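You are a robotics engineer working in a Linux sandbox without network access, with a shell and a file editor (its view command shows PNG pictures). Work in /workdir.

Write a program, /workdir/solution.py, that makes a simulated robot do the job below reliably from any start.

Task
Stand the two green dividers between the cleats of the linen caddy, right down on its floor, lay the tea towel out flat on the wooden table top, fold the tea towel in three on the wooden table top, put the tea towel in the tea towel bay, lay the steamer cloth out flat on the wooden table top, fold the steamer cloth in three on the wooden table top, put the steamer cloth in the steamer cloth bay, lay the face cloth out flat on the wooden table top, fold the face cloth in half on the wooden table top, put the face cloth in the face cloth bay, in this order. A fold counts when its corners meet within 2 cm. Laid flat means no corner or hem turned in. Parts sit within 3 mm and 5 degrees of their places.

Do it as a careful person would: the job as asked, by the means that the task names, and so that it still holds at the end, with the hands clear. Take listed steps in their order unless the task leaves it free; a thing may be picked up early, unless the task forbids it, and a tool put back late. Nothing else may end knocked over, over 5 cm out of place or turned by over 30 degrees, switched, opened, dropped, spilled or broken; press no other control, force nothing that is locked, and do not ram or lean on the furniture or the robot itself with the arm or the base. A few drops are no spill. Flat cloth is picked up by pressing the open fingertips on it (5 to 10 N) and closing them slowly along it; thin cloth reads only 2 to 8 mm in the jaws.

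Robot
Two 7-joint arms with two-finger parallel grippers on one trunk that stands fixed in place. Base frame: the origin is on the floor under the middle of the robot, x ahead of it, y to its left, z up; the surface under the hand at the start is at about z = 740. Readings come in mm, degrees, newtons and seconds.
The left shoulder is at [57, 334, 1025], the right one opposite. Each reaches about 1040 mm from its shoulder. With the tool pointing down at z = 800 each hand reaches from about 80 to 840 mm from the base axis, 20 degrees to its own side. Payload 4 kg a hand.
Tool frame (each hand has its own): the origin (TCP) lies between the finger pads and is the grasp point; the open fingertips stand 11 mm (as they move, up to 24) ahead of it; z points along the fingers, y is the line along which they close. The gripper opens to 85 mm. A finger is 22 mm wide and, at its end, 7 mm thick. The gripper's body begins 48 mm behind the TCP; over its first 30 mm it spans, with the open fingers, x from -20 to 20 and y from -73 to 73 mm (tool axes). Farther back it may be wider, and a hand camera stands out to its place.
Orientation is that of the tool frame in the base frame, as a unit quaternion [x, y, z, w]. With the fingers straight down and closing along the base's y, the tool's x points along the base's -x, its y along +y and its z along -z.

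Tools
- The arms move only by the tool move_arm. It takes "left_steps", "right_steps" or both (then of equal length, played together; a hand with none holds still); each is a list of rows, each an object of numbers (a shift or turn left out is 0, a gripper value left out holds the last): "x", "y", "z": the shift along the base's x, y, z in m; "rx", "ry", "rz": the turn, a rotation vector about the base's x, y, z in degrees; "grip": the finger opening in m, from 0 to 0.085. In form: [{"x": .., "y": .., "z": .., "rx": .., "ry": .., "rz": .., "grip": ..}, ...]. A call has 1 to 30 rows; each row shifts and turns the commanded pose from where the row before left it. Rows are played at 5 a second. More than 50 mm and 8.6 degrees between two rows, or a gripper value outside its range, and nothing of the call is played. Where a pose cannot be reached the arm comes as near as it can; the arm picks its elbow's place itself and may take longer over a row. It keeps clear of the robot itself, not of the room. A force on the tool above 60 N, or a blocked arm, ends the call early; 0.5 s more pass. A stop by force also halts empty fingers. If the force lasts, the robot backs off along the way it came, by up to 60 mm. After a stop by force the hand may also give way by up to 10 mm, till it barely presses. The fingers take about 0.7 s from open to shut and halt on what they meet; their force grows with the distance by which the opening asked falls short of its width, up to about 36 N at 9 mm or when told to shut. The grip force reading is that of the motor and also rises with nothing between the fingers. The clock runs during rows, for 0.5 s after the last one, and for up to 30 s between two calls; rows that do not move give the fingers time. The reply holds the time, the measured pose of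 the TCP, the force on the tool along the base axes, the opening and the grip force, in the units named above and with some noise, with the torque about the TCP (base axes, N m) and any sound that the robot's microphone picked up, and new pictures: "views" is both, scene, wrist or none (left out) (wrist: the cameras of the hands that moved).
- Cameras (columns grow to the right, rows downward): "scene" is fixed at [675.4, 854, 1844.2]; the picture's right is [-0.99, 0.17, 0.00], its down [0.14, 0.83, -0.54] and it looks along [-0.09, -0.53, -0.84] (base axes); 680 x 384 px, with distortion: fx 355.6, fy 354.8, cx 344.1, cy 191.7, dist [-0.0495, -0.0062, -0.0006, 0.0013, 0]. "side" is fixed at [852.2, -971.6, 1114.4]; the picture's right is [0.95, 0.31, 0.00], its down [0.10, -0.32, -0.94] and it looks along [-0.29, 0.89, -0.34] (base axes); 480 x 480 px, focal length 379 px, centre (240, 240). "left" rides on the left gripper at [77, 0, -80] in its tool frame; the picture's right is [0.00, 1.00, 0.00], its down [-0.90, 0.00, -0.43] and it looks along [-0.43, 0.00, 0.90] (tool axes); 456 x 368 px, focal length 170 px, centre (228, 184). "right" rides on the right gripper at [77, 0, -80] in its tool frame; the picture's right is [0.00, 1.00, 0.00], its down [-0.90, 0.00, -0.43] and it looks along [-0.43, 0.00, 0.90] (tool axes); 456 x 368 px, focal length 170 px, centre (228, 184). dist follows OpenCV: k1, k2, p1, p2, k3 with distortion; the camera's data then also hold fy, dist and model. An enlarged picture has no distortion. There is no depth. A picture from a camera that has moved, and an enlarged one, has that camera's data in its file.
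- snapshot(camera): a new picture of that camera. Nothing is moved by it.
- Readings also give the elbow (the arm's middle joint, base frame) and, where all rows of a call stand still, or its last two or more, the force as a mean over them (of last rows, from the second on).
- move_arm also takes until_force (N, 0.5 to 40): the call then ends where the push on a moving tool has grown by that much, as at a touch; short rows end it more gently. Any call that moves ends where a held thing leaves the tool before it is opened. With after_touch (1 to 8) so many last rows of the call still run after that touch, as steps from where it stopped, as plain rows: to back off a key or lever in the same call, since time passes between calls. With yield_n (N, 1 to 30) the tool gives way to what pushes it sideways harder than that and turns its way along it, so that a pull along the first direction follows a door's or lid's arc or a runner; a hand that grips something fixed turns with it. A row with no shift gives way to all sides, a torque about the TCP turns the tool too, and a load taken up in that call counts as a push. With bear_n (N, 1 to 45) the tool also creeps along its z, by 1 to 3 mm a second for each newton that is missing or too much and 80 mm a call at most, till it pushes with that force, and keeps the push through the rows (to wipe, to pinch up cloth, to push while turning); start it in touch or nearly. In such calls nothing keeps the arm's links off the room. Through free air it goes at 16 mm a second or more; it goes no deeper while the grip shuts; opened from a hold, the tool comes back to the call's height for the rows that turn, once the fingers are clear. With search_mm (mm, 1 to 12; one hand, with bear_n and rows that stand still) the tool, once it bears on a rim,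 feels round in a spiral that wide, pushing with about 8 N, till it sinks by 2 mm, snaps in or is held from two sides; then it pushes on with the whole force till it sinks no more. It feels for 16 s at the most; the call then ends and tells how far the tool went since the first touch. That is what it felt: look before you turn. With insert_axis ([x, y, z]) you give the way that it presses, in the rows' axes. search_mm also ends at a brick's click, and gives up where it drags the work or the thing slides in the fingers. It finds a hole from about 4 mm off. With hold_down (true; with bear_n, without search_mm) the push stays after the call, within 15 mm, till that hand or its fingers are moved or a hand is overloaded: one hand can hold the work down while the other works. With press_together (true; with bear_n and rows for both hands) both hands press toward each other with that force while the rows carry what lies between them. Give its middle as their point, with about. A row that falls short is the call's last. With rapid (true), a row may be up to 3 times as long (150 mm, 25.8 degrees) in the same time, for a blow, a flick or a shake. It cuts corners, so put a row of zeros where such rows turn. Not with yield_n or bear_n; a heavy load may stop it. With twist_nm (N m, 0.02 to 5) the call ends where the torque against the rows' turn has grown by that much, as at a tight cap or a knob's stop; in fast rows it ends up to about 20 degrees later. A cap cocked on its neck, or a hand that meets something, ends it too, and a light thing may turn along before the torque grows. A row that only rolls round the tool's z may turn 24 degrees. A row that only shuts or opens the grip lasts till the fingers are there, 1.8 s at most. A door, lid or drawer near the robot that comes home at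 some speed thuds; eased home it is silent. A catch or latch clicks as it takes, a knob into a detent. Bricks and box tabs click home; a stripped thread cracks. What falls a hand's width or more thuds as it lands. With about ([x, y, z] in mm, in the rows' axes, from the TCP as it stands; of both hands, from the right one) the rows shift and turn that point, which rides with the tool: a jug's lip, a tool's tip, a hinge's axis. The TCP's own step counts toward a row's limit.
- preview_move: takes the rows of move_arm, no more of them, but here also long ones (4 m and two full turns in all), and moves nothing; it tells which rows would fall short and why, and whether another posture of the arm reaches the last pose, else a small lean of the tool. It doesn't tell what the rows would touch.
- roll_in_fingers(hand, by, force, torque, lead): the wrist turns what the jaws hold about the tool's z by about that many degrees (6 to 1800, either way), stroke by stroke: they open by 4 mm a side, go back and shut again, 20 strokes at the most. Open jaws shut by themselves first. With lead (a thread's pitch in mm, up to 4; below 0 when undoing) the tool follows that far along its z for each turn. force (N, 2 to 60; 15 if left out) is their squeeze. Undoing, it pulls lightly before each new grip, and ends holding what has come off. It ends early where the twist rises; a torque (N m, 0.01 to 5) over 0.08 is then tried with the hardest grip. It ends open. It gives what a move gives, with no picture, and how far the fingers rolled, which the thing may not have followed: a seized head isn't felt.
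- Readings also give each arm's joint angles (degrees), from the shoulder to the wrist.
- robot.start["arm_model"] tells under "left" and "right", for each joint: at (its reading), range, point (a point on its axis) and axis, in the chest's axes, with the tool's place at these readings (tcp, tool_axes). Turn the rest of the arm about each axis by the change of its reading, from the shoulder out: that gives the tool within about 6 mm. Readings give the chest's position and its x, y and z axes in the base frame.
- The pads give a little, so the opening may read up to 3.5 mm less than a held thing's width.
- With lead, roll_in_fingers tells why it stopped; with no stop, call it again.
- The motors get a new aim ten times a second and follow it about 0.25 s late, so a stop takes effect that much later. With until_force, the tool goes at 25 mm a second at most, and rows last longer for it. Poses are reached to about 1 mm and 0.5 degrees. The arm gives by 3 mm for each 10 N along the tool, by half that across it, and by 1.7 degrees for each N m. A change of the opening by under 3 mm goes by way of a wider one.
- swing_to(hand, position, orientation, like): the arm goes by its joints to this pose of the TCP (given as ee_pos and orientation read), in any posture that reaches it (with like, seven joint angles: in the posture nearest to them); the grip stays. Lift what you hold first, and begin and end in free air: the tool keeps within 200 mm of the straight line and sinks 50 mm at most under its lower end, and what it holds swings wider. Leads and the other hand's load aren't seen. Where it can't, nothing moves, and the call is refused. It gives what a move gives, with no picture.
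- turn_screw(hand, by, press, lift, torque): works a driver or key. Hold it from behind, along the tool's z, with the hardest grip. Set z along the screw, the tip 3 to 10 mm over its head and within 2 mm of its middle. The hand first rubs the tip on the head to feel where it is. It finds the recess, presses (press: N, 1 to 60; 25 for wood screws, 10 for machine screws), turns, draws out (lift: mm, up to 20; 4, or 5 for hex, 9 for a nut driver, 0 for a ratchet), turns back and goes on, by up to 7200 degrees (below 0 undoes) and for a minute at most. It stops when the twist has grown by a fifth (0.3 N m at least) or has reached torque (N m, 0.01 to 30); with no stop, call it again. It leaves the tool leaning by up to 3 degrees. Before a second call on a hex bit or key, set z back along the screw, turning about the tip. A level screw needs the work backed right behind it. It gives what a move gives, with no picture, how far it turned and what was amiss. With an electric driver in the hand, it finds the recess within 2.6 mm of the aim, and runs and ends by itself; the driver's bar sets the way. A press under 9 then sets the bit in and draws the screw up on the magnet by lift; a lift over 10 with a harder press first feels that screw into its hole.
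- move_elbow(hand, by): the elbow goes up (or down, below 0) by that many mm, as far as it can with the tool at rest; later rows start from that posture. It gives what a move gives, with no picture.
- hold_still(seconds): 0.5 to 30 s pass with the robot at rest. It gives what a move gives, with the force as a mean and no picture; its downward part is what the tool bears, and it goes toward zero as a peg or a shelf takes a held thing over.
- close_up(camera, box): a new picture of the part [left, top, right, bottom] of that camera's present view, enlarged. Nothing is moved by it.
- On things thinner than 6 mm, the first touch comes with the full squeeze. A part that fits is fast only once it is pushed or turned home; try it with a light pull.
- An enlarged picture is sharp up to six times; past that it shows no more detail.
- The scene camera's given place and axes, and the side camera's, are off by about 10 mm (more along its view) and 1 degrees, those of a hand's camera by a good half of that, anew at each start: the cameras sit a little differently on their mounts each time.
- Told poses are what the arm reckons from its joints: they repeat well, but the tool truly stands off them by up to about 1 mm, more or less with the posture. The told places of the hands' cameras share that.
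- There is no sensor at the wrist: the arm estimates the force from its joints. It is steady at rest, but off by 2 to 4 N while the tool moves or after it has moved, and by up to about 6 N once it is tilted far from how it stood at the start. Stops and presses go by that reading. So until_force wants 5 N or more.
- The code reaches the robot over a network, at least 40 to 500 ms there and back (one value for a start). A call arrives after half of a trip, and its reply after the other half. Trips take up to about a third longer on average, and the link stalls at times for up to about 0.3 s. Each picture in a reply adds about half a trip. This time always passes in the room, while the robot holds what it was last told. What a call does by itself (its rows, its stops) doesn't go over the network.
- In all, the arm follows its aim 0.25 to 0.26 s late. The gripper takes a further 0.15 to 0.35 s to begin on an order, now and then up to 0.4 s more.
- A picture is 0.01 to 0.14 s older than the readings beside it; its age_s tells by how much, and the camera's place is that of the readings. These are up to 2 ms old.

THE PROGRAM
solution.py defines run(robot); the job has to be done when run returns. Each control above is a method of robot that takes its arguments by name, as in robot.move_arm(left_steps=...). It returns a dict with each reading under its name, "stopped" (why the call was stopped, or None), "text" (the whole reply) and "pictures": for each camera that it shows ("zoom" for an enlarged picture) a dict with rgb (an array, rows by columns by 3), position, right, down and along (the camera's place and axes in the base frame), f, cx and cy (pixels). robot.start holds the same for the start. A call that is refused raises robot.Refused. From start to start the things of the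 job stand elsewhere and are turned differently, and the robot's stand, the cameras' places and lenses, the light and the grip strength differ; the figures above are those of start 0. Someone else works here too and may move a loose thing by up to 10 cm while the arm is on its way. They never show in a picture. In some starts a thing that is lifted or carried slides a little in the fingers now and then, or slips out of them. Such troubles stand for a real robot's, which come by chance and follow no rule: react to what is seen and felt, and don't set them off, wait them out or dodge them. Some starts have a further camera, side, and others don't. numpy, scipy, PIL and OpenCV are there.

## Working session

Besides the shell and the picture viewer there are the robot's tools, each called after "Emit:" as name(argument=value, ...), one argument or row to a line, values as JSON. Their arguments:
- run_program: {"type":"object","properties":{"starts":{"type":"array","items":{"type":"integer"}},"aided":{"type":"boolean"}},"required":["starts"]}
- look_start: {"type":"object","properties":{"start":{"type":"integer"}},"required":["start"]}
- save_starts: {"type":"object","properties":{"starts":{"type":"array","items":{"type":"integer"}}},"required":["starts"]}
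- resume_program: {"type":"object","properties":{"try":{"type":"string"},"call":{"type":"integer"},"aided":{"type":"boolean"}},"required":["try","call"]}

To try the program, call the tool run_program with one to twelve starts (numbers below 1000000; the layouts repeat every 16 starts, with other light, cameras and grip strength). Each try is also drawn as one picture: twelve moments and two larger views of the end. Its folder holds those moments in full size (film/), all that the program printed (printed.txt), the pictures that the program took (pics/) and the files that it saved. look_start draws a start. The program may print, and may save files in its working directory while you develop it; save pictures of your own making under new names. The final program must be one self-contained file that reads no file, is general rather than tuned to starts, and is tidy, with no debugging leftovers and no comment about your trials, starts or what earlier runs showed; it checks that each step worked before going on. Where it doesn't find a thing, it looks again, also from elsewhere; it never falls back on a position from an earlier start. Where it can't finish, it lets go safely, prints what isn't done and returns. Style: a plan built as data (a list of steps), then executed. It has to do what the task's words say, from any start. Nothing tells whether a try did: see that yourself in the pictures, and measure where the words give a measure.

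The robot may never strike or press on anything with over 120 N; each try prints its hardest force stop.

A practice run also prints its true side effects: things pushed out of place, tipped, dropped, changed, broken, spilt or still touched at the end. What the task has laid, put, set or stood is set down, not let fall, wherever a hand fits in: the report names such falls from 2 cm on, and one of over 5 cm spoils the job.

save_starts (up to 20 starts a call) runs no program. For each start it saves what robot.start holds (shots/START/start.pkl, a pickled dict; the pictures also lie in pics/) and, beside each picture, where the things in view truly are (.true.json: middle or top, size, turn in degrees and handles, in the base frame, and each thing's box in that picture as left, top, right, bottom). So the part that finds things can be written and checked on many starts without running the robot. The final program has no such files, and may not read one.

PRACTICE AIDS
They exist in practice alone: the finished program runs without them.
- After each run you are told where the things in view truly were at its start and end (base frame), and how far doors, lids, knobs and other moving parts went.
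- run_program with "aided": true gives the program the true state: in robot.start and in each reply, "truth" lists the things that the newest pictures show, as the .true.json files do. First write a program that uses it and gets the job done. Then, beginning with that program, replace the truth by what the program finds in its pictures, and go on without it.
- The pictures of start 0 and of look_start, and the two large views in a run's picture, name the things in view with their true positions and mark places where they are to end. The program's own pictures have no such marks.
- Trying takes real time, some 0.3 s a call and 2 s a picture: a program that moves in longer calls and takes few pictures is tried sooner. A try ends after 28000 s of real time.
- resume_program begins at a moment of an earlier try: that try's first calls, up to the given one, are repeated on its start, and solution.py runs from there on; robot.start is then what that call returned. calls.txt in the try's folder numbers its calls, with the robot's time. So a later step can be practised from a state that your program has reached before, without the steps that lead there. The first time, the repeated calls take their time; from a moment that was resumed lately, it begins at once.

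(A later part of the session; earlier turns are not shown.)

```bash
cd /workdir && cat dev/p6_grip.py dev/p7_cloth.py
```

```text
# ---------------------------------------------------------------- holding cloth

Hold = namedtuple("Hold", "xy inward floor", defaults=(0.0,))
Bite = namedtuple("Bite", "opening tilt swivel")
Station = namedtuple("Station", "xy z turn span", defaults=(0.0, None))


def finger_reach(opening):
    """How far the fingertips stand ahead of where they are when shut; they swing on links."""
    return math.sqrt(57 ** 2 - (opening / 2 - 6) ** 2) - 56.7


class Finger:
    """One hand's part in a grip. The inner finger stays on the hold; the outer one closes toward it, lower by the bite's tilt."""

    def __init__(self, bench, hand, hold, yaw, bite, middle):
        self.bench, self.hand, self.hold, self.yaw, self.bite = bench, hand, hold, yaw, bite
        self.offset = hold.xy - middle
        closing = across(bearing(yaw))
        self.inward = closing * np.sign(closing @ hold.inward)
        for self.shut in bench.stances(hand, at(hold.xy, bench.z + hold.floor), yaw, level=True):
            if bench.arms.slack(hand, self.on_table(bite.opening)) > 0:
                break
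        else:
            self.shut = None

    def fits(self, shape):
        """Whether both fingertips come down on the table, clear of the caddy and of other cloths."""
        places = self.hold.xy - np.outer((0, 0.5, 1), self.inward) * (self.bite.opening + 4)
        other = (shape.plan.sample(np.isin(shape.plan.classes, (BLUE, PINK, GREY)), places[None])[0] > 0.5) & (shape.depth(places) < -5)
        return self.shut is not None and (self.hold.floor > 0 or not other.any() and all(self.bench.on_table(xy, 24) for xy in places))

    def on_table(self, opening):
        """The pose in which the lower fingertip touches the table at this opening."""
        cos, sin = bearing(self.bite.tilt)
        tilted = pivoted(self.shut, tips_of(self.shut), at(across(self.inward), 0), -self.bite.tilt)
        return Pose(tilted.pos + at(-self.inward * cos * opening / 2, (opening / 2 + 7) * abs(sin) + finger_reach(opening)), tilted.rot, float(opening))

    def carrying(self, station):
        offset = self.offset if station.span is None else unit(self.offset) * station.span / 2
        return self.bench.stance(self.hand, at(station.xy + turned(offset, station.turn), self.bench.z + station.z), self.yaw + station.turn)

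    def strain(self, poses, route):
        """A cost for leaning and twisting the hand; None if the wrist cannot follow the route."""
        if any(pose is None for pose in poses):
            return None
        turns = [0, 0, 0] + [station.turn for station in route]
        twists = [self.yaw + turn - self.bench.arms.azimuth(self.hand, pose.pos) for turn, pose in zip(turns, poses)]
        leans = [math.degrees(math.acos(min(-pose.rot.apply(UP)[2], 1))) for pose in (self.shut, poses[-1])]
        return None if np.abs(twists).max() > 150 else 1.5 * leans[0] + 0.4 * leans[1] + 0.1 * np.abs(twists).max()


def finger_options(bench, shape, hand, hold, bite, middle, route):
    """The ways in which a hand can take a hold and follow a route, as (cost, finger, poses)."""
    options = []
    for swivel, side in itertools.product({0, bite.swivel / 2, -bite.swivel / 2, bite.swivel, -bite.swivel}, (90, -90)):
        azimuth = bench.arms.azimuth(hand, hold.xy)
        finger = Finger(bench, hand, hold, azimuth + wrap(heading(hold.inward) + swivel + side - azimuth), bite, middle)
        if finger.fits(shape) and abs(finger.yaw + route[-1].turn - bench.arms.azimuth(hand, route[-1].xy)) < 170:
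            poses = [raised(finger.on_table(bite.opening), 60), finger.on_table(bite.opening), finger.on_table(0), *map(finger.carrying, route)]
            strain = finger.strain(poses, route)
            if strain is not None:
                options.append((strain + 0.6 * abs(swivel), finger, poses))
    return options


def choose_grip(bench, shape, holds, bite, routes):
    """The easiest way to take these holds and follow one of the (cost, stations) routes; None if there is none."""
    middle = np.mean([hold.xy for hold in holds], 0)
    best, best_cost = None, math.inf
    for (route_cost, route), hands in itertools.product(routes, itertools.permutations(HANDS, len(holds))):
        leftward = (holds[0].xy - holds[-1].xy) * (1 if hands[0] == "left" else -1)
        crossed = any(turned(unit(leftward), turn)[1] < -0.25 for turn in [0] + [station.turn for station in route])
        if crossed or route_cost > best_cost:
            continue
        resting = {hand: [bench.rest(hand)] * (len(route) + 3) for hand in HANDS}
        for choice in itertools.product(*(finger_options(bench, shape, hand, hold, bite, middle, route) for hand, hold in zip(hands, holds))):
            costs, fingers, paths = zip(*choice)
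            if route_cost + sum(costs) < best_cost and bench.arms.path_gap(resting | dict(zip(hands, paths))) > 8:
                best, best_cost = Grip(bench, fingers, route, route_cost + sum(costs)), route_cost + sum(costs)
    return best


class Grip:
    """One or two hands that pinch a cloth and take it along a route."""

    def __init__(self, bench, fingers, route, cost):
        self.bench, self.arms, self.route, self.cost = bench, bench.arms, route, cost
        self.fingers = {finger.hand: finger for finger in fingers}
        self.opening = fingers[0].bite.opening

    def hover(self, opening):
        goals = {hand: self.bench.rest(hand) for hand in HANDS}
        self.bench.travel(goals | {hand: self.bench.within_reach(hand, raised(f.on_table(opening), 60, opening)) for hand, f in self.fingers.items()})

    def stroke(self, openings, height, force):
        """Press the fingertips on the cloth and slide them through these openings."""
        arms = self.arms
        arms.move({hand: raised(f.on_table(openings[0]), height) for hand, f in self.fingers.items()}, 120)
        for _ in range(4):
            arms.move({hand: [Pose()] * 5 for hand in self.fingers}, bear_n=force)
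            if min(arms.force(hand)[2] for hand in self.fingers) > 0.6 * force:
                break
        arms.move({hand: [Pose(arms.aim[hand].pos + f.on_table(opening).pos - f.on_table(openings[0]).pos + at(f.inward, 0) * k / 50, None, opening)
                          for k, opening in enumerate(openings[1:], 1)] for hand, f in self.fingers.items()}, bear_n=force)

    def take(self, cloth, shape, rise):
        """Pinch the cloth, unless it has been moved; lets go again if a hand comes up empty."""
        self.hover(self.opening)
        if length(shape.centre - self.bench.doubted) > 4 and any(has_moved(self.bench, cloth, shape, hand, rise) for hand in self.fingers):
            self.bench.doubted = shape.centre
            raise Trouble("the %s has been moved" % cloth.name)
        self.stroke([*np.arange(self.opening, 3.9, -5.0), 0.0, 0.0, 0.0], 2 + 1.5 * cloth.thickness, 7)
        self.arms.move({hand: raised(self.arms.aim[hand], 12, 0.0) for hand in self.fingers}, 60)
        missed = [finger.hold.xy for hand, finger in self.fingers.items() if not self.arms.holds(hand)]
        self.bench.misses = self.bench.misses + missed if missed else []
        if missed:
            self.let_go()
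            raise Trouble("the fingers missed the %s" % cloth.name)

    def span(self):
        return length(np.subtract(*(tips_of(self.arms.measured(hand)) for hand in self.fingers)))

    def paths(self, stations):
        paths = {hand: [f.carrying(station) for station in stations] for hand, f in self.fingers.items()}
        return None if any(pose is None for path in paths.values() for pose in path) else paths

    def carry(self, stations, speed):
        """Go through the stations; if that fails or a hand loses its hold, put the cloth down on the table."""
        paths = self.paths(stations)
        if not (paths and self.arms.move(paths, speed) and all(map(self.arms.holds, self.fingers))):
            self.put_down()
            raise Undone("the cloth could not be carried: %s" % (self.arms.state["stopped"] or "it slipped or was out of reach"))

    def stretch(self, station, most):
        """Draw the hands apart till the cloth is taut between them; gives the span that leaves it so."""
        paths = self.paths([station._replace(span=most)])
        if paths and not self.arms.move(paths, 16, until_force=6):
            return self.span() - 5
        return self.span()

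    def put_down(self):
        """Lower whatever is held to the middle of the table, the hands staying as they are to each other."""
        tips = np.mean([tips_of(self.arms.aim[hand]) for hand in self.fingers], 0)
        goal = work_area(self.bench).centre - (60, 0)
        for height in (max(tips[2], self.bench.z + 150), self.bench.z + 12):
            paths = {}
            for hand in self.fingers:
                now = self.arms.aim[hand]
                others = np.mean([tips_of(self.arms.aim[h]) for h in self.fingers], 0)
                place = at(goal + (tips_of(now) - others)[:2], height)
                paths[hand] = self.bench.stance(hand, place, yaw_of(now)) or Pose(place - TIP * now.rot.apply(UP), now.rot)
            self.arms.move(paths, 200)
        self.let_go()

    def let_go(self, way=(0.0, 0.0)):
        """Open the fingers, easing the pinched edge over along this way, and lift the hands clear."""
        now = {hand: self.arms.aim[hand] for hand in self.fingers}
        self.arms.move({hand: [Pose(grip=22.0), shifted(pose, at(way, 1)), shifted(pose, at(way, 70))] for hand, pose in now.items()}, 120)


def work_area(bench):
    """The stretch of table beside the caddy that both hands reach."""
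    near, right = max(bench.low[0] + 30, 335.0), bench.caddy.corners()[:, 1].max() + 60
    return Box(np.array([near + 210, right + 135]), 0.0, (420.0, 270.0))


# ---------------------------------------------------------------- laying out, folding and stowing

Lay = namedtuple("Lay", "centre held corners")
AHEAD = np.array([1.0, 0.0])
CORNER_DEPTH, CORNER_TILT, EASE, RELEASE = 30.0, 3.0, 0.0, 8.0


def descent(end, way, hang, turn, span=None, floor=0.0, drag=30.0):
    """Stations that let a cloth hanging this long down while drawing it out along a way, the fingers stopping at end."""
    return [Station(end - way * (hang + drag) * back, floor + z, turn, span)
            for back, z in ((1, hang + 14), (0.9, hang - 10), (0.65, 0.66 * hang), (0.15, 0.13 * hang + 4), (0, 8))]


def ascent(middle, top):
    """Stations that lift a cloth from where it was pinched and bring it to the top station."""
    return [Station(middle, min(90, 0.5 * top.z)),
            Station(middle + 0.15 * (top.xy - middle), 0.8 * top.z, top.turn / 3),
            Station(middle + 0.6 * (top.xy - middle), top.z, top.turn * 2 / 3), top._replace(span=None)]


def hang_routes(middle, body, lays):
    """Routes that lift a cloth whose body lies this way from the fingers and lay it by one of the (cost, end, way, hang) lays."""
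    routes = []
    for cost, end, way, hang in lays:
        shortest = wrap(heading(-way) - heading(body))
        for turn in (shortest, shortest - math.copysign(360, shortest)):
            if abs(turn) < 215:
                down = descent(end, way, hang, turn)
                routes.append((cost + 0.1 * abs(turn), ascent(middle, down[0]) + down))
    return routes


def misses_at(bench, tip):
    return sum(length(xy - tip.xy) < 60 for xy in bench.misses)


def cornerness(bench, cloth, shape):
    """For each tip of the outline, how likely it is one of the cloth's own corners that the fingers can get."""
    lay = bench.last_lay.get(cloth)
    likely = np.array([0.65 * math.exp(-((tip.angle - 88) / 17) ** 2) for tip in shape.tips])
    places = np.array([tip.xy for tip in shape.tips])
    if lay and length(shape.centre - lay.centre) < 130:
        distances = np.linalg.norm(places[:, None] - lay.held, axis=-1)
        if distances.min(0).max() < 45:
            trailing = distances.sum(1).argmax()
            likely[trailing] = 0.7 + likely[trailing] / 2
            for k, corner in zip(distances.argmin(0), lay.corners):
                likely[k] = max(likely[k], 0.9 * corner)
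    return likely * [0.6 ** max(misses_at(bench, tip) - 1, 0) for tip in shape.tips]


def corner_holds(bench, cloth, tips):
    """The holds and the bite that scoop up these tips; deeper ones where the fingers have come up empty."""
    depth = CORNER_DEPTH + cloth.thickness - 2 + 10 * min(max(misses_at(bench, tip) for tip in tips), 3)
    return [Hold(tip.xy + tip.inward * depth, tip.inward) for tip in tips], Bite(depth + 8, CORNER_TILT + (cloth.thickness - 2) / 2, 40)


def hem_candidates(shape, cloth, likely):
    """Pairs of tips that may be the ends of one hem, as (score, first, second), the best first."""
    pairs = []
    for (i, a), (j, b) in itertools.permutations(enumerate(shape.tips), 2):
        chord, run = length(b.xy - a.xy), (b.index - a.index) % len(shape.outline)
        if 105 < chord < cloth.length + 10 and run < 1.7 * chord and max(likely[i], likely[j]) > 0.55:
            bulge = np.abs((shape.stretch_of(a.index, a.index + run) - a.xy) @ across(unit(b.xy - a.xy))).max()
            straight = math.exp(-(bulge / (0.12 * chord)) ** 2)
            whole = max(weight * math.exp(-((chord - side + 6) / 16) ** 2) for side, weight in ((cloth.width, 1), (cloth.length, 0.5)))
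            reach = min(chord / cloth.width, 1) - 0.5 * (chord > cloth.width + 10)
            pairs.append((likely[i] + likely[j] + 0.5 * straight + 0.5 * whole * (0.4 + 0.6 * straight) + 0.7 * reach, i, j))
    return sorted(pairs, reverse=True)


def hang_by_tip(bench, cloth, shape, lays):
    """Lift the cloth by its likeliest corner and draw it out on the table; its lowest point, a corner, trails."""
    likely = cornerness(bench, cloth, shape)
    best = (-math.inf, None, 0.0)
    for k in np.argsort(-likely):
        score = 150 * likely[k] + 0.2 * length(shape.tips[k].xy - shape.centre)
        if score > best[0]:
            (hold,), bite = corner_holds(bench, cloth, [shape.tips[k]])
            routes = [(cost + abs(skew) / 3, route) for skew in (0, 50, -50) for cost, route in hang_routes(hold.xy, turned(hold.inward, skew), lays)]
            grip = choose_grip(bench, shape, [hold], bite, routes)
            if grip and score - grip.cost > best[0]:
                best = (score - grip.cost, grip, likely[k])
    _, grip, corner = best
    if grip is None:
        raise Trouble("no tip of the %s is in reach" % cloth.name)
    grip.take(cloth, shape, 45)
    grip.carry(grip.route[:4], 250)
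    grip.carry(grip.route[4:], 200)
    end, way = grip.route[-1].xy, unit(grip.route[-1].xy - grip.route[-2].xy)
    grip.let_go(EASE * way)
    bench.last_lay[cloth] = Lay(end - way * diagonal(cloth) * 0.53, np.array([end + 10 * way]), [corner > 0.7])
    bench.places[cloth] = bench.last_lay[cloth].centre


def diagonal(cloth):
    return math.hypot(cloth.length, cloth.width) - 15


def hang_by_hem(bench, cloth, shape):
    """Lift the cloth by two tips of one hem, draw that taut and lay the cloth out; False if no such hem is in reach."""
    likely = cornerness(bench, cloth, shape)
    area, hang = work_area(bench), cloth.length - 10
    lays = [(0, area.point((22 - area.size[0] / 2, 0)), -AHEAD, hang), (10, area.point((hang + 10 - area.size[0] / 2, 0)), AHEAD, hang)]
    best = (-math.inf, None, ())
    for score, i, j in hem_candidates(shape, cloth, likely)[:6]:
        if score > max(best[0], 1.9):
            holds, bite = corner_holds(bench, cloth, [shape.tips[i], shape.tips[j]])
            routes = hang_routes((holds[0].xy + holds[1].xy) / 2, across(unit(holds[1].xy - holds[0].xy)), lays)
            grip = choose_grip(bench, shape, holds, bite, routes)
            if grip and score - grip.cost / 400 > best[0]:
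                best = (score - grip.cost / 400, grip, (i, j))
    _, grip, pair = best
    if grip is None:
        return False
    grip.take(cloth, shape, 35)
    grip.carry(grip.route[:4], 250)
    span = grip.stretch(grip.route[3], cloth.length + 10)
    aside = np.array([0.0, max(span + 30 - area.size[1], 0) / 2])
    down = [station._replace(xy=station.xy + aside, span=span) for station in grip.route[4:]]
    down[-1] = down[-1]._replace(z=RELEASE)
    grip.carry(down if grip.paths(down) else grip.route[4:], 200)
    end, way = down[-1].xy, unit(down[-1].xy - down[-2].xy)
    held = np.array([tips_of(bench.arms.aim[hand])[:2] + 10 * way for hand in grip.fingers])
    grip.let_go(EASE * way)
    whole = min(abs(span + 25 - side) for side in (cloth.width, cloth.length)) < 20
    bench.last_lay[cloth] = Lay(end - way * hang / 2, held, [whole or likely[k] > 0.7 for k in pair])
    bench.places[cloth] = bench.last_lay[cloth].centre
    return True


def turned_in(shape):
    """Where the outline falls short of its frame, as (depth, hold for a stroke outward), the deepest first."""
    faults = []
    for k, corner in enumerate(shape.frame):
        way, back = (unit(shape.frame[(k + step) % 4] - corner) for step in (1, -1))
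        inward = unit(way + back)
        depth = ((shape.outline - corner) @ inward).min()
        faults.append((depth, Hold(corner + inward * (2 * depth + 20), inward)))
        side = corner + np.outer(np.arange(35, shape.sides[k] - 35, 5), way)
        if len(side):
            depths = -shape.depth(side)
            faults.append((depths.max(), Hold(side[depths.argmax()] + across(way) * (2 * depths.max() + 20), across(way))))
    return sorted(faults, key=lambda fault: -fault[0])


def is_flat(shape, cloth):
    errors = shape.size_errors(cloth.length, cloth.width)
    return np.abs(errors).max() < 12 and shape.area > 0.94 * cloth.length * cloth.width and turned_in(shape)[0][0] < 7


def smooth(bench, cloth, shape, strokes):
    """Pin the cloth with one finger and stroke what is turned in outward with the other; False if that will not do."""
    depth, hold = turned_in(shape)[0]
    in_vain = any(length(hold.xy - xy) < 35 and depth > before - 3 for before, xy in strokes)
    if in_vain or len(strokes) > 4 or not 7 <= depth < 32 or np.abs(shape.size_errors(cloth.length, cloth.width)).max() > 18:
        return False
    bite = Bite(min(2 * depth + 26, 84.0), -1.5, 20)
    grip = choose_grip(bench, shape, [hold], bite, [(0, [Station(hold.xy, 50)])])
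    if grip:
        strokes.append((depth, hold.xy))
        grip.hover(0.0)
        grip.stroke(np.linspace(0, bite.opening, round(bite.opening / 6)), 1 + cloth.thickness, 6)
        bench.arms.go({hand: raised(bench.arms.aim[hand], 60) for hand in grip.fingers})
    return bool(grip)


def lane(bench, cloth):
    """The lay that draws a cloth out along the work area by one tip."""
    area = work_area(bench)
    return 0, area.point((diagonal(cloth) + 15 - area.size[0] / 2, 0)), AHEAD, diagonal(cloth)


def take_out(bench, cloth):
    """Lift a cloth that lies badly in its bay back onto the table."""
    shape, bay = cloth_in_bay(bench, cloth), bay_of(bench, cloth)
    if shape is None:
        return
    spots = bay.point([(aside * (cloth.bay_width / 2 - 35), along) for aside in (-1, 0, 1) for along in range(-90, 91, 10)])
    spot, way = spots[np.argmax(shape.depth(spots))], across(bearing(bay.angle))
    hold = Hold(spot + 22 * way, way, CADDY_FLOOR)
    down = descent(*lane(bench, cloth)[1:], 0.0)
    grip = choose_grip(bench, shape, [hold], Bite(44.0, 0.0, 0), [(0, [Station(spot, down[0].z)] + down)])
    if grip is None:
        raise Trouble("the %s is out of reach in the caddy" % cloth.name)
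    bench.doubted = shape.centre
    grip.take(cloth, shape, 20)
    grip.carry(grip.route, 200)
    grip.let_go()


def make_room(bench, cloth):
    """Have this cloth on the table, and move the others out of the work area, each to the freest lane."""
    area = work_area(bench)
    for _ in range(5):
        plan = overview(bench, bench.caddy.point((40, 560)), 500)
        shapes = {c: shape for c in CLOTHS[CLOTHS.index(cloth):] if (shape := cloth_on_table(bench, plan, c))}
        bench.places.update({c: shape.centre for c, shape in shapes.items()})
        in_the_way = [c for c in shapes if c is not cloth and area.holds(plan.places(shapes[c].mask), 20).sum() * plan.cell ** 2 > 800]
        if not in_the_way:
            return None if cloth in shapes else take_out(bench, cloth)
        other, lays = in_the_way[0], []
        taken = sum(shape.mask for c, shape in shapes.items() if c is not other)
        for y in np.arange(bench.high[1] - 110, area.centre[1] + 270, -30):
            end = np.array([bench.low[0] + 70 + diagonal(other), y])
            track = end - np.array([(0, 0), (0.7, 0.36), (1, 0), (0.7, -0.36)]) * diagonal(other)
            lays.append(((taken * plan.inside(track)).sum() * plan.cell ** 2 / 100, end, AHEAD, diagonal(other)))
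        hang_by_tip(bench, other, find_cloth(bench, other), sorted(lays, key=lambda lay: lay[0])[:2])
    raise Trouble("there is no room on the table")


def lay_flat(bench, cloth):
    """Hang and draw out the cloth, by one tip or by a hem, and smooth it, till it lies flat where it can be folded."""
    make_room(bench, cloth)
    strokes, hems = [], 0
    for _ in range(16):
        shape = find_cloth(bench, cloth)
        if is_flat(shape, cloth) and folding_grip(bench, cloth, shape):
            return
        if not smooth(bench, cloth, shape, strokes):
            strokes, hems = [], hems + (shape.area < 0.9 * cloth.length * cloth.width)
            if hems > 3 or not hang_by_hem(bench, cloth, shape):
                hang_by_tip(bench, cloth, shape, [lane(bench, cloth)])
                hems = 0
    raise Trouble("the %s would not lie flat" % cloth.name)


def folding_grip(bench, cloth, shape):
    """The easiest grip that folds a flat cloth so that it can then be stowed, with the way it draws; None if there is none."""
    bite, grips = Bite(28.0 + 2 * cloth.thickness, 0.0, 0), []
    for k in range(4):
        a, b, c, d = np.roll(shape.frame, -k, 0)
        way, run = unit(c + d - a - b), length(c + d - a - b) / 2
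        if run > cloth.length - 30:
            inset, ridge = 14 * unit(b - a), bite.opening / 2
            holds = [Hold(start + (end - start) / cloth.layers + side * inset + ridge * way, way) for start, end, side in ((a, d, 1), (b, c, -1))]
            middle = (holds[0].xy + holds[1].xy) / 2
            if cloth.layers == 3:
                travel = (c + d) / 2 - ridge * way - middle
                route = [Station(middle + share * travel, 8 + rise * length(travel))
                         for share, rise in ((0.2, 0.2), (0.4, 0.38), (0.6, 0.38), (0.85, 0.18), (0.97, 0.05), (1, 0))]
            else:
                route = [Station(middle - ridge * way, run / 4)] + descent(middle + way * (run / 2 - 2 * ridge), way, run / 2 - ridge, 0.0, floor=cloth.thickness)
            grip = choose_grip(bench, shape, holds, bite, [(20 * (1 + way[0]), route)])
            later = grip and stowing_grip(bench, cloth, shape, c, d)
            if later:
                grips.append((grip.cost + later.cost, k, grip, way))
    return min(grips)[2:] if grips else None


def fold(bench, cloth):
    """Pinch a crease across the cloth and draw it over: from a third to the far hem, or from the middle till both halves trail."""
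    shape = find_cloth(bench, cloth)
    choice = is_flat(shape, cloth) and folding_grip(bench, cloth, shape)
    if not choice:
        raise Undone("the %s no longer lies flat within reach" % cloth.name)
    grip, way = choice
    grip.take(cloth, shape, 8)
    grip.carry(grip.route, 120)
    grip.let_go(14 * way)
    bench.creases[cloth], bench.places[cloth] = way, grip.route[-1].xy - way * cloth.length / cloth.layers / 2
    if not is_folded(find_cloth(bench, cloth), cloth):
        raise Undone("the corners of the %s do not meet" % cloth.name)


def is_folded(shape, cloth):
    width = cloth.length / cloth.layers
    errors = shape.size_errors(cloth.width, width)
    return -25 < errors.min() and errors.max() < 20 and shape.area < (cloth.width + 12) * (width + 18)


def stowing_grip(bench, cloth, shape, a, b):
    """The grip that takes a folded cloth by its creased edge, which runs counterclockwise from a to b, into its bay."""
    along, width, bay = unit(b - a), cloth.length / cloth.layers, bay_of(bench, cloth)
    holds = [Hold(corner + side * 25 * along + 32 * across(along), across(along)) for corner, side in ((a, 1), (b, -1))]
    middle, routes = (holds[0].xy + holds[1].xy) / 2, []
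    for side in (-1, 1):
        way = side * bearing(bay.angle)
        turn = wrap(heading(-way) - heading(across(along)))
        down = descent(bay.centre + way * (width / 2 - 20), way, width - 22, turn, floor=CADDY_FLOOR, drag=-8)
        high = CADDY_FLOOR + DIVIDER_HEIGHT + width + 15
        up = [Station(middle + across(along) * width * share, z, turn * turning) for share, z, turning in ((0.15, 0.5 * width, 0), (0.35, high, 0), (0.35, high, 0.5))]
        routes.append((0.3 * abs(turn), up + [down[0]._replace(z=high)] + down))
    return choose_grip(bench, shape, holds, Bite(40.0, 4.0, 0), routes)


def stow(bench, cloth):
    """Pinch all layers at the creased edge, carry the cloth hanging and lay it into its bay."""
    bench.search_caddy(SEATED_DIVIDERS)
    shape = find_cloth(bench, cloth)
    k = np.argmax((shape.frame + np.roll(shape.frame, -1, 0)) @ bench.creases[cloth])
    grip = is_folded(shape, cloth) and stowing_grip(bench, cloth, shape, *np.roll(shape.frame, -k, 0)[:2])
    if not grip:
        raise Undone("the %s no longer lies folded within reach" % cloth.name)
    grip.take(cloth, shape, 22)
    grip.carry(grip.route[:4], 150)
    grip.carry(grip.route[4:], 80)
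    grip.let_go(3 * unit(grip.route[-1].xy - grip.route[-2].xy))
    shape = cloth_in_bay(bench, cloth)
    if not (shape and is_folded(shape, cloth) and bay_of(bench, cloth).holds(shape.outline, 6).all()):
        raise Undone("the %s does not lie folded in its bay" % cloth.name)
```

```bash
cd /workdir && cat dev/p8_plan.py dev/dbg.py dev/r2.py dev/looks.py dev/mont.py dev/lib.py mk.sh
```

```text
# ---------------------------------------------------------------- the plan

Step = namedtuple("Step", "words action subject tries")

PLAN = [
    Step("find the table and the caddy", Bench.survey, (), 3),
    Step("stand a divider between the far cleats", seat_divider, ("far",), 8),
    Step("stand a divider between the near cleats", seat_divider, ("near",), 8),
    Step("lay the tea towel out flat", lay_flat, (TEA_TOWEL,), 14),
    Step("fold the tea towel in three", fold, (TEA_TOWEL,), 6),
    Step("put the tea towel in its bay", stow, (TEA_TOWEL,), 6),
    Step("lay the steamer cloth out flat", lay_flat, (STEAMER_CLOTH,), 14),
    Step("fold the steamer cloth in three", fold, (STEAMER_CLOTH,), 6),
    Step("put the steamer cloth in its bay", stow, (STEAMER_CLOTH,), 6),
    Step("lay the face cloth out flat", lay_flat, (FACE_CLOTH,), 14),
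    Step("fold the face cloth in half", fold, (FACE_CLOTH,), 6),
    Step("put the face cloth in its bay", stow, (FACE_CLOTH,), 6),
]


def run(robot):
    bench, failures, index = Bench(robot), Counter(), 0
    while index < len(PLAN) and failures[index] < PLAN[index].tries:
        step = PLAN[index]
        try:
            step.action(bench, *step.subject)
            index += 1
        except (Trouble, robot.Refused) as trouble:
            print("%s: %s" % (step.words, trouble))
            failures[index] += 1
            bench.free_hands()
            if isinstance(trouble, Undone):
                index = [other.subject for other in PLAN].index(step.subject)
    bench.free_hands()
    for step in PLAN[index:]:
        print("not done:", step.words)

# ---- development helpers
import time, pickle, json
import os, builtins
_LOG = open('log.txt', 'w', buffering=1)
def print(*a, **k): builtins.print(*a, **k, file=_LOG)
def say(*a): builtins.print(*a); print(*a)
class Spy:
    def __init__(s, robot, verbose=True):
        s._r = robot; s.start = robot.start; s.Refused = robot.Refused; s.truth = {}; s.n = 0; s.verbose = verbose; s.t0 = time.time(); s.clock = 0
        s._take(robot.start)
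    def _take(s, r):
        seen = {}
        for t in r.get('truth', []) or []: seen.setdefault(t['name'], []).append(t)
        s.truth.update(seen)
        s.clock = r.get('clock', s.clock)
    def __getattr__(s, name):
        f = getattr(s._r, name)
        def call(**kw):
            s.n += 1
            r = f(**kw); s._take(r)
            if s.verbose and 'clock' in r:
                hands = [h for h in HANDS if h + '_steps' in kw or kw.get('hand') == h]
                o = {k: v for k, v in kw.items() if k in ('until_force', 'bear_n', 'rapid')}
                n = max([len(kw.get(h + '_steps', [])) for h in HANDS])
                print('  #%d t=%.1f real=%.0f %s %d %s' % (s.n, r['clock'], time.time() - s.t0, name, n, o or ''), ' | '.join('%s %s F%s o%.1f/%.0f j%s' % (h[0].upper(), r[h + '_ee_pos'], r[h + '_force'], r[h + '_opening'], r[h + '_finger_force'], np.round(r[h + '_joint angles']).astype(int).tolist()) for h in hands))
                if r['stopped']: print('     STOP', r['stopped'][:110])
                for l in r['text'].split('\n'):
                    if 'reach' in l or 'sound' in l or 'clear' in l or 'heard' in l: print('     !', l[:200])
            return r
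        return call
    def corners(s, name, show=True):
        t = s.truth[name][0]
        if show: print('  TRUTH', name, np.array(t['own_corners']).astype(int).tolist(), t['lies_open'], t['top_z'])
        return np.array(t['own_corners'])
    def zoom(s, cam, P, half):
        c = s.start['pictures'].get(cam) if 'pictures' in s.start else None
        if c is None or c.get('rgb') is None:
            if not hasattr(s, '_cams'): s._cams = {}
            if cam not in s._cams: s._cams[cam] = s.snapshot(camera=cam)['pictures'][cam]
            c = s._cams[cam]
        d = np.array(P) - c['position']; z = d @ c['along']
        u = c['cx'] + c['f'] * (d @ c['right']) / z; v = c['cy'] + c['f'] * (d @ c['down']) / z
        H, W = c['rgb'].shape[:2]; hv = c['f'] * half / z; hu = hv * W / H
        box = [int(max(0, u - hu)), int(max(0, v - hv)), int(min(W, u + hu)), int(min(H, v + hv))]
        return s.close_up(camera=cam, box=box)
def V(*a): return np.array(a, float)


import traceback
DATA = []; T_END = 1150; STATE = dict(step='', variant=None)
def truth_line(robot, name):
    if name not in robot.truth: return ''
    t = robot.truth[name][0]; c = np.array(t['own_corners'])
    return '%s open %.2f top %d sides %s' % (c.astype(int).tolist(), t['lies_open'], t['top_z'], [round(length(c[k] - c[k - 1])) for k in range(4)])
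def record(bench, cloth, s, hand):
    DATA.append(dict(name=cloth.name, pic=s.plan.view.picture, mount=bench.mount[hand], truth=bench.robot.truth.get(cloth.name, [None])[0], low=s.plan.low, high=s.plan.low + np.array(s.mask.shape) * 0.8, z=s.plan.z - cloth.thickness,
                     table=(bench.low, bench.high), caddy=tuple(bench.caddy), lay=bench.last_lay.get(cloth) and tuple(bench.last_lay[cloth]), n=bench.robot.n, acts=[], step=STATE['step'], variant=STATE['variant'], bay=hand == 'right'))
    STATE['variant'] = None
    pickle.dump(DATA, open('looks.pkl', 'wb'))
    print('LOOK', len(DATA) - 1, STATE['step'], cloth.name, 'area %.2f' % (s.area / cloth.length / cloth.width), 'sides', np.round(s.sides), 'fault', round(turned_in(s)[0][0]), truth_line(bench.robot, cloth.name))
class Enough(BaseException): pass
_find = find_cloth
def find_cloth(bench, cloth):
    if bench.robot.clock > T_END: raise Enough()
    s = _find(bench, cloth); record(bench, cloth, s, 'left'); return s
_inbay = cloth_in_bay
def cloth_in_bay(bench, cloth):
    s = _inbay(bench, cloth)
    if s: record(bench, cloth, s, 'right')
    return s
_stroke = Grip.stroke
def stroke(self, openings, height, force):
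    print('STROKE', [(h, np.round(f.hold.xy).tolist(), round(f.yaw), round(math.degrees(math.acos(min(1, -f.shut.rot.apply(UP)[2]))))) for h, f in self.fingers.items()], 'turn', round(self.route[-1].turn), 'end', np.round(self.route[-1].xy), 'cost', round(self.cost))
    _stroke(self, openings, height, force)
    if DATA: DATA[-1]['acts'].append(([(h, f.hold.xy, f.inward) for h, f in self.fingers.items()], openings[0], [self.arms.opening(h) for h in self.fingers])); pickle.dump(DATA, open('looks.pkl', 'wb'))
    print('OPEN', [self.arms.opening(h) for h in self.fingers])
Grip.stroke = stroke
_stretch = Grip.stretch
def stretch(self, station, most):
    a = self.span(); s = _stretch(self, station, most); print('SPAN', round(a), round(s)); return s
Grip.stretch = stretch
K = int(os.getcwd().split('start')[-1]) if 'start' in os.getcwd() else 0
VARIANTS = itertools.islice(itertools.cycle([(8., 0.), (17., 0.), (8., -7.), (8., 18.), (2., 0.)]), K % 5, None)
_hem = hang_by_hem
def hang_by_hem(bench, cloth, shape):
    global RELEASE, EASE
    RELEASE, EASE = v = next(VARIANTS)
    try: r = _hem(bench, cloth, shape)
    finally: RELEASE, EASE = 8., 0.
    if r: STATE['variant'] = v; print('VARIANT', v)
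    return r
def logged(step):
    def action(bench, *a):
        STATE['step'] = step.action.__name__
        try: step.action(bench, *a)
        except Trouble as e: print('TROUBLE', type(e).__name__, round(bench.robot.clock), step.words, e); STATE['trail'] = STATE.get('trail', '') + '!'; raise
        print('DONE', round(bench.robot.clock), step.words); STATE['trail'] = STATE.get('trail', '') + dict(survey='s', seat_divider='d', lay_flat='L', fold='F', stow='P')[step.action.__name__]
    return step._replace(action=action)
PLAN = [logged(s) for s in PLAN]
_run = run
def run(robot):
    try: _run(Spy(robot))
    except Enough: pass
    except Exception as e:
        print(traceback.format_exc()); say('FAIL', repr(e)[:200])
    say(STATE.get('trail'))
exec(open('/workdir/dev/lib.py').read())
def shape_of(d):
    cl=[c for c in CLOTHS if c.name==d['name']][0]
    class B: caddy=Box(*d['caddy'])
    p=Plan(View(d['pic'],d['mount']), d['low'], d['high']-0.4, d['z']+cl.thickness, 0.8)
    if d.get('bay'): return cl, Shape(p, max(itertools.islice(blobs(fabric(p, cl)), 4), key=lambda m: (m & p.inside(bay_of(B,cl).corners())).sum()))
    return cl, cloth_on_table(B, p, cl)
def draw(d, tag, size=270, half=240):
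    cl,s=shape_of(d); m=(s.outline.min(0)+s.outline.max(0))/2; cell=2*half/size
    v=View(d['pic'],d['mount']); p=Plan(v,m-half,m+half,d['z']+cl.thickness,cell/2)
    im=cv2.resize(p.rgb[::-1,::-1],(size,size),interpolation=cv2.INTER_AREA).copy()
    P=lambda xy: tuple(np.int32(np.round((m+half-np.asarray(xy)[:2])[::-1]/cell)).tolist())
    if d['truth']:
        for q in d['truth']['own_corners']: cv2.circle(im,P(q),4,(255,0,0))
    for acts,op,res in d['acts']:
        for (h,xy,inw),r in zip(acts,res):
            col=(0,255,0) if r>0.5 else (255,255,0)
            cv2.line(im,P(xy),P(xy-inw*max(op,5)),col,1); cv2.circle(im,P(xy),2,col,-1); cv2.putText(im,'%s%.1f'%(h[0],r),P(xy+(6,-6)),0,0.35,col)
    cv2.putText(im,'%s a%.2f o%.2f f%d'%(tag,s.area/cl.length/cl.width,d['truth']['lies_open'] if d['truth'] else 0,turned_in(s)[0][0]),(2,10),0,0.38,(255,255,255))
    cv2.putText(im,'%d,%d'%tuple(m),(2,size-4),0,0.35,(255,255,255))
    return im
if __name__=='__main__':
    ims=[]; size=int(os.environ.get('S',250)); half=int(os.environ.get('H',240))
    for a in sys.argv[2:]:
        r,*rest=a.split(':'); D=pickle.load(open('/workdir/runs/%s_start%s/looks.pkl'%tuple(r.split('/')),'rb'))
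        ks=range(len(D)) if not rest else [k for part in rest[0].split(',') for k in (range(int(part.split('-')[0]),min(len(D),int(part.split('-')[-1])+1)))]
        ims+=[draw(D[k],'%s.%d'%(r.split('/')[1],k),size,half) for k in ks]
    show(ims,int(sys.argv[1]))
import sys
from PIL import Image, ImageDraw
def mont(files, out='/tmp/m.png', cols=3, scale=1.0):
    ims=[Image.open(f).convert('RGB') for f in files]
    ims=[i.resize((int(i.width*scale),int(i.height*scale)),Image.LANCZOS) for i in ims]
    w=max(i.width for i in ims);h=max(i.height for i in ims)
    cols=min(cols,len(ims))
    W=Image.new('RGB',(w*cols,h*((len(ims)+cols-1)//cols)))
    for k,(i,f) in enumerate(zip(ims,files)):
        d=ImageDraw.Draw(i); t=f.split('/')[-1][:-4]; d.rectangle([0,0,6*len(t)+4,12],fill=(0,0,0)); d.text((2,0),t,fill=(255,255,0))
        W.paste(i,((k%cols)*w,(k//cols)*h))
    W.save(out)
if __name__=='__main__':
    mont(sys.argv[3:],cols=int(sys.argv[1]),scale=float(sys.argv[2]))
import pickle, json, glob, os, sys
from PIL import Image
for _f in sorted(glob.glob('/workdir/dev/p[0-9]*_*.py')): exec(compile(open(_f).read(), _f, 'exec'))
def load(f):
    d = json.load(open(f[:-4] + '.json')); d = {k: (np.array(v) if isinstance(v, list) else v) for k, v in d.items()}
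    d['rgb'] = np.array(Image.open(f).convert('RGB')); return d
def show(ims, cols=3, out='/tmp/m.png', flip=False):
    ims = [np.stack([i] * 3, -1) if i.ndim == 2 else i for i in ims]
    ims = [np.clip(i, 0, 255).astype(np.uint8) if i.dtype != bool else i.astype(np.uint8) * 255 for i in ims]
    if flip: ims = [i[::-1, ::-1] for i in ims]
    h = max(i.shape[0] for i in ims) + 2; w = max(i.shape[1] for i in ims) + 2; cols = min(cols, len(ims))
    W = np.zeros((h * ((len(ims) + cols - 1) // cols), w * cols, 3), np.uint8)
    for k, i in enumerate(ims): W[k // cols * h:k // cols * h + i.shape[0], k % cols * w:k % cols * w + i.shape[1]] = i
    Image.fromarray(W).save(out)
def V(*a): return np.array(a, float)
#!/bin/sh
cd /workdir; rm -rf /tmp/var; mkdir /tmp/var; F=""; for f in "$@"; do F="$F dev/$f.py"; done; cat dev/p[0-9]_*.py dev/dbg.py $F > solution.py; python3 -m py_compile solution.py && wc -l solution.py
```

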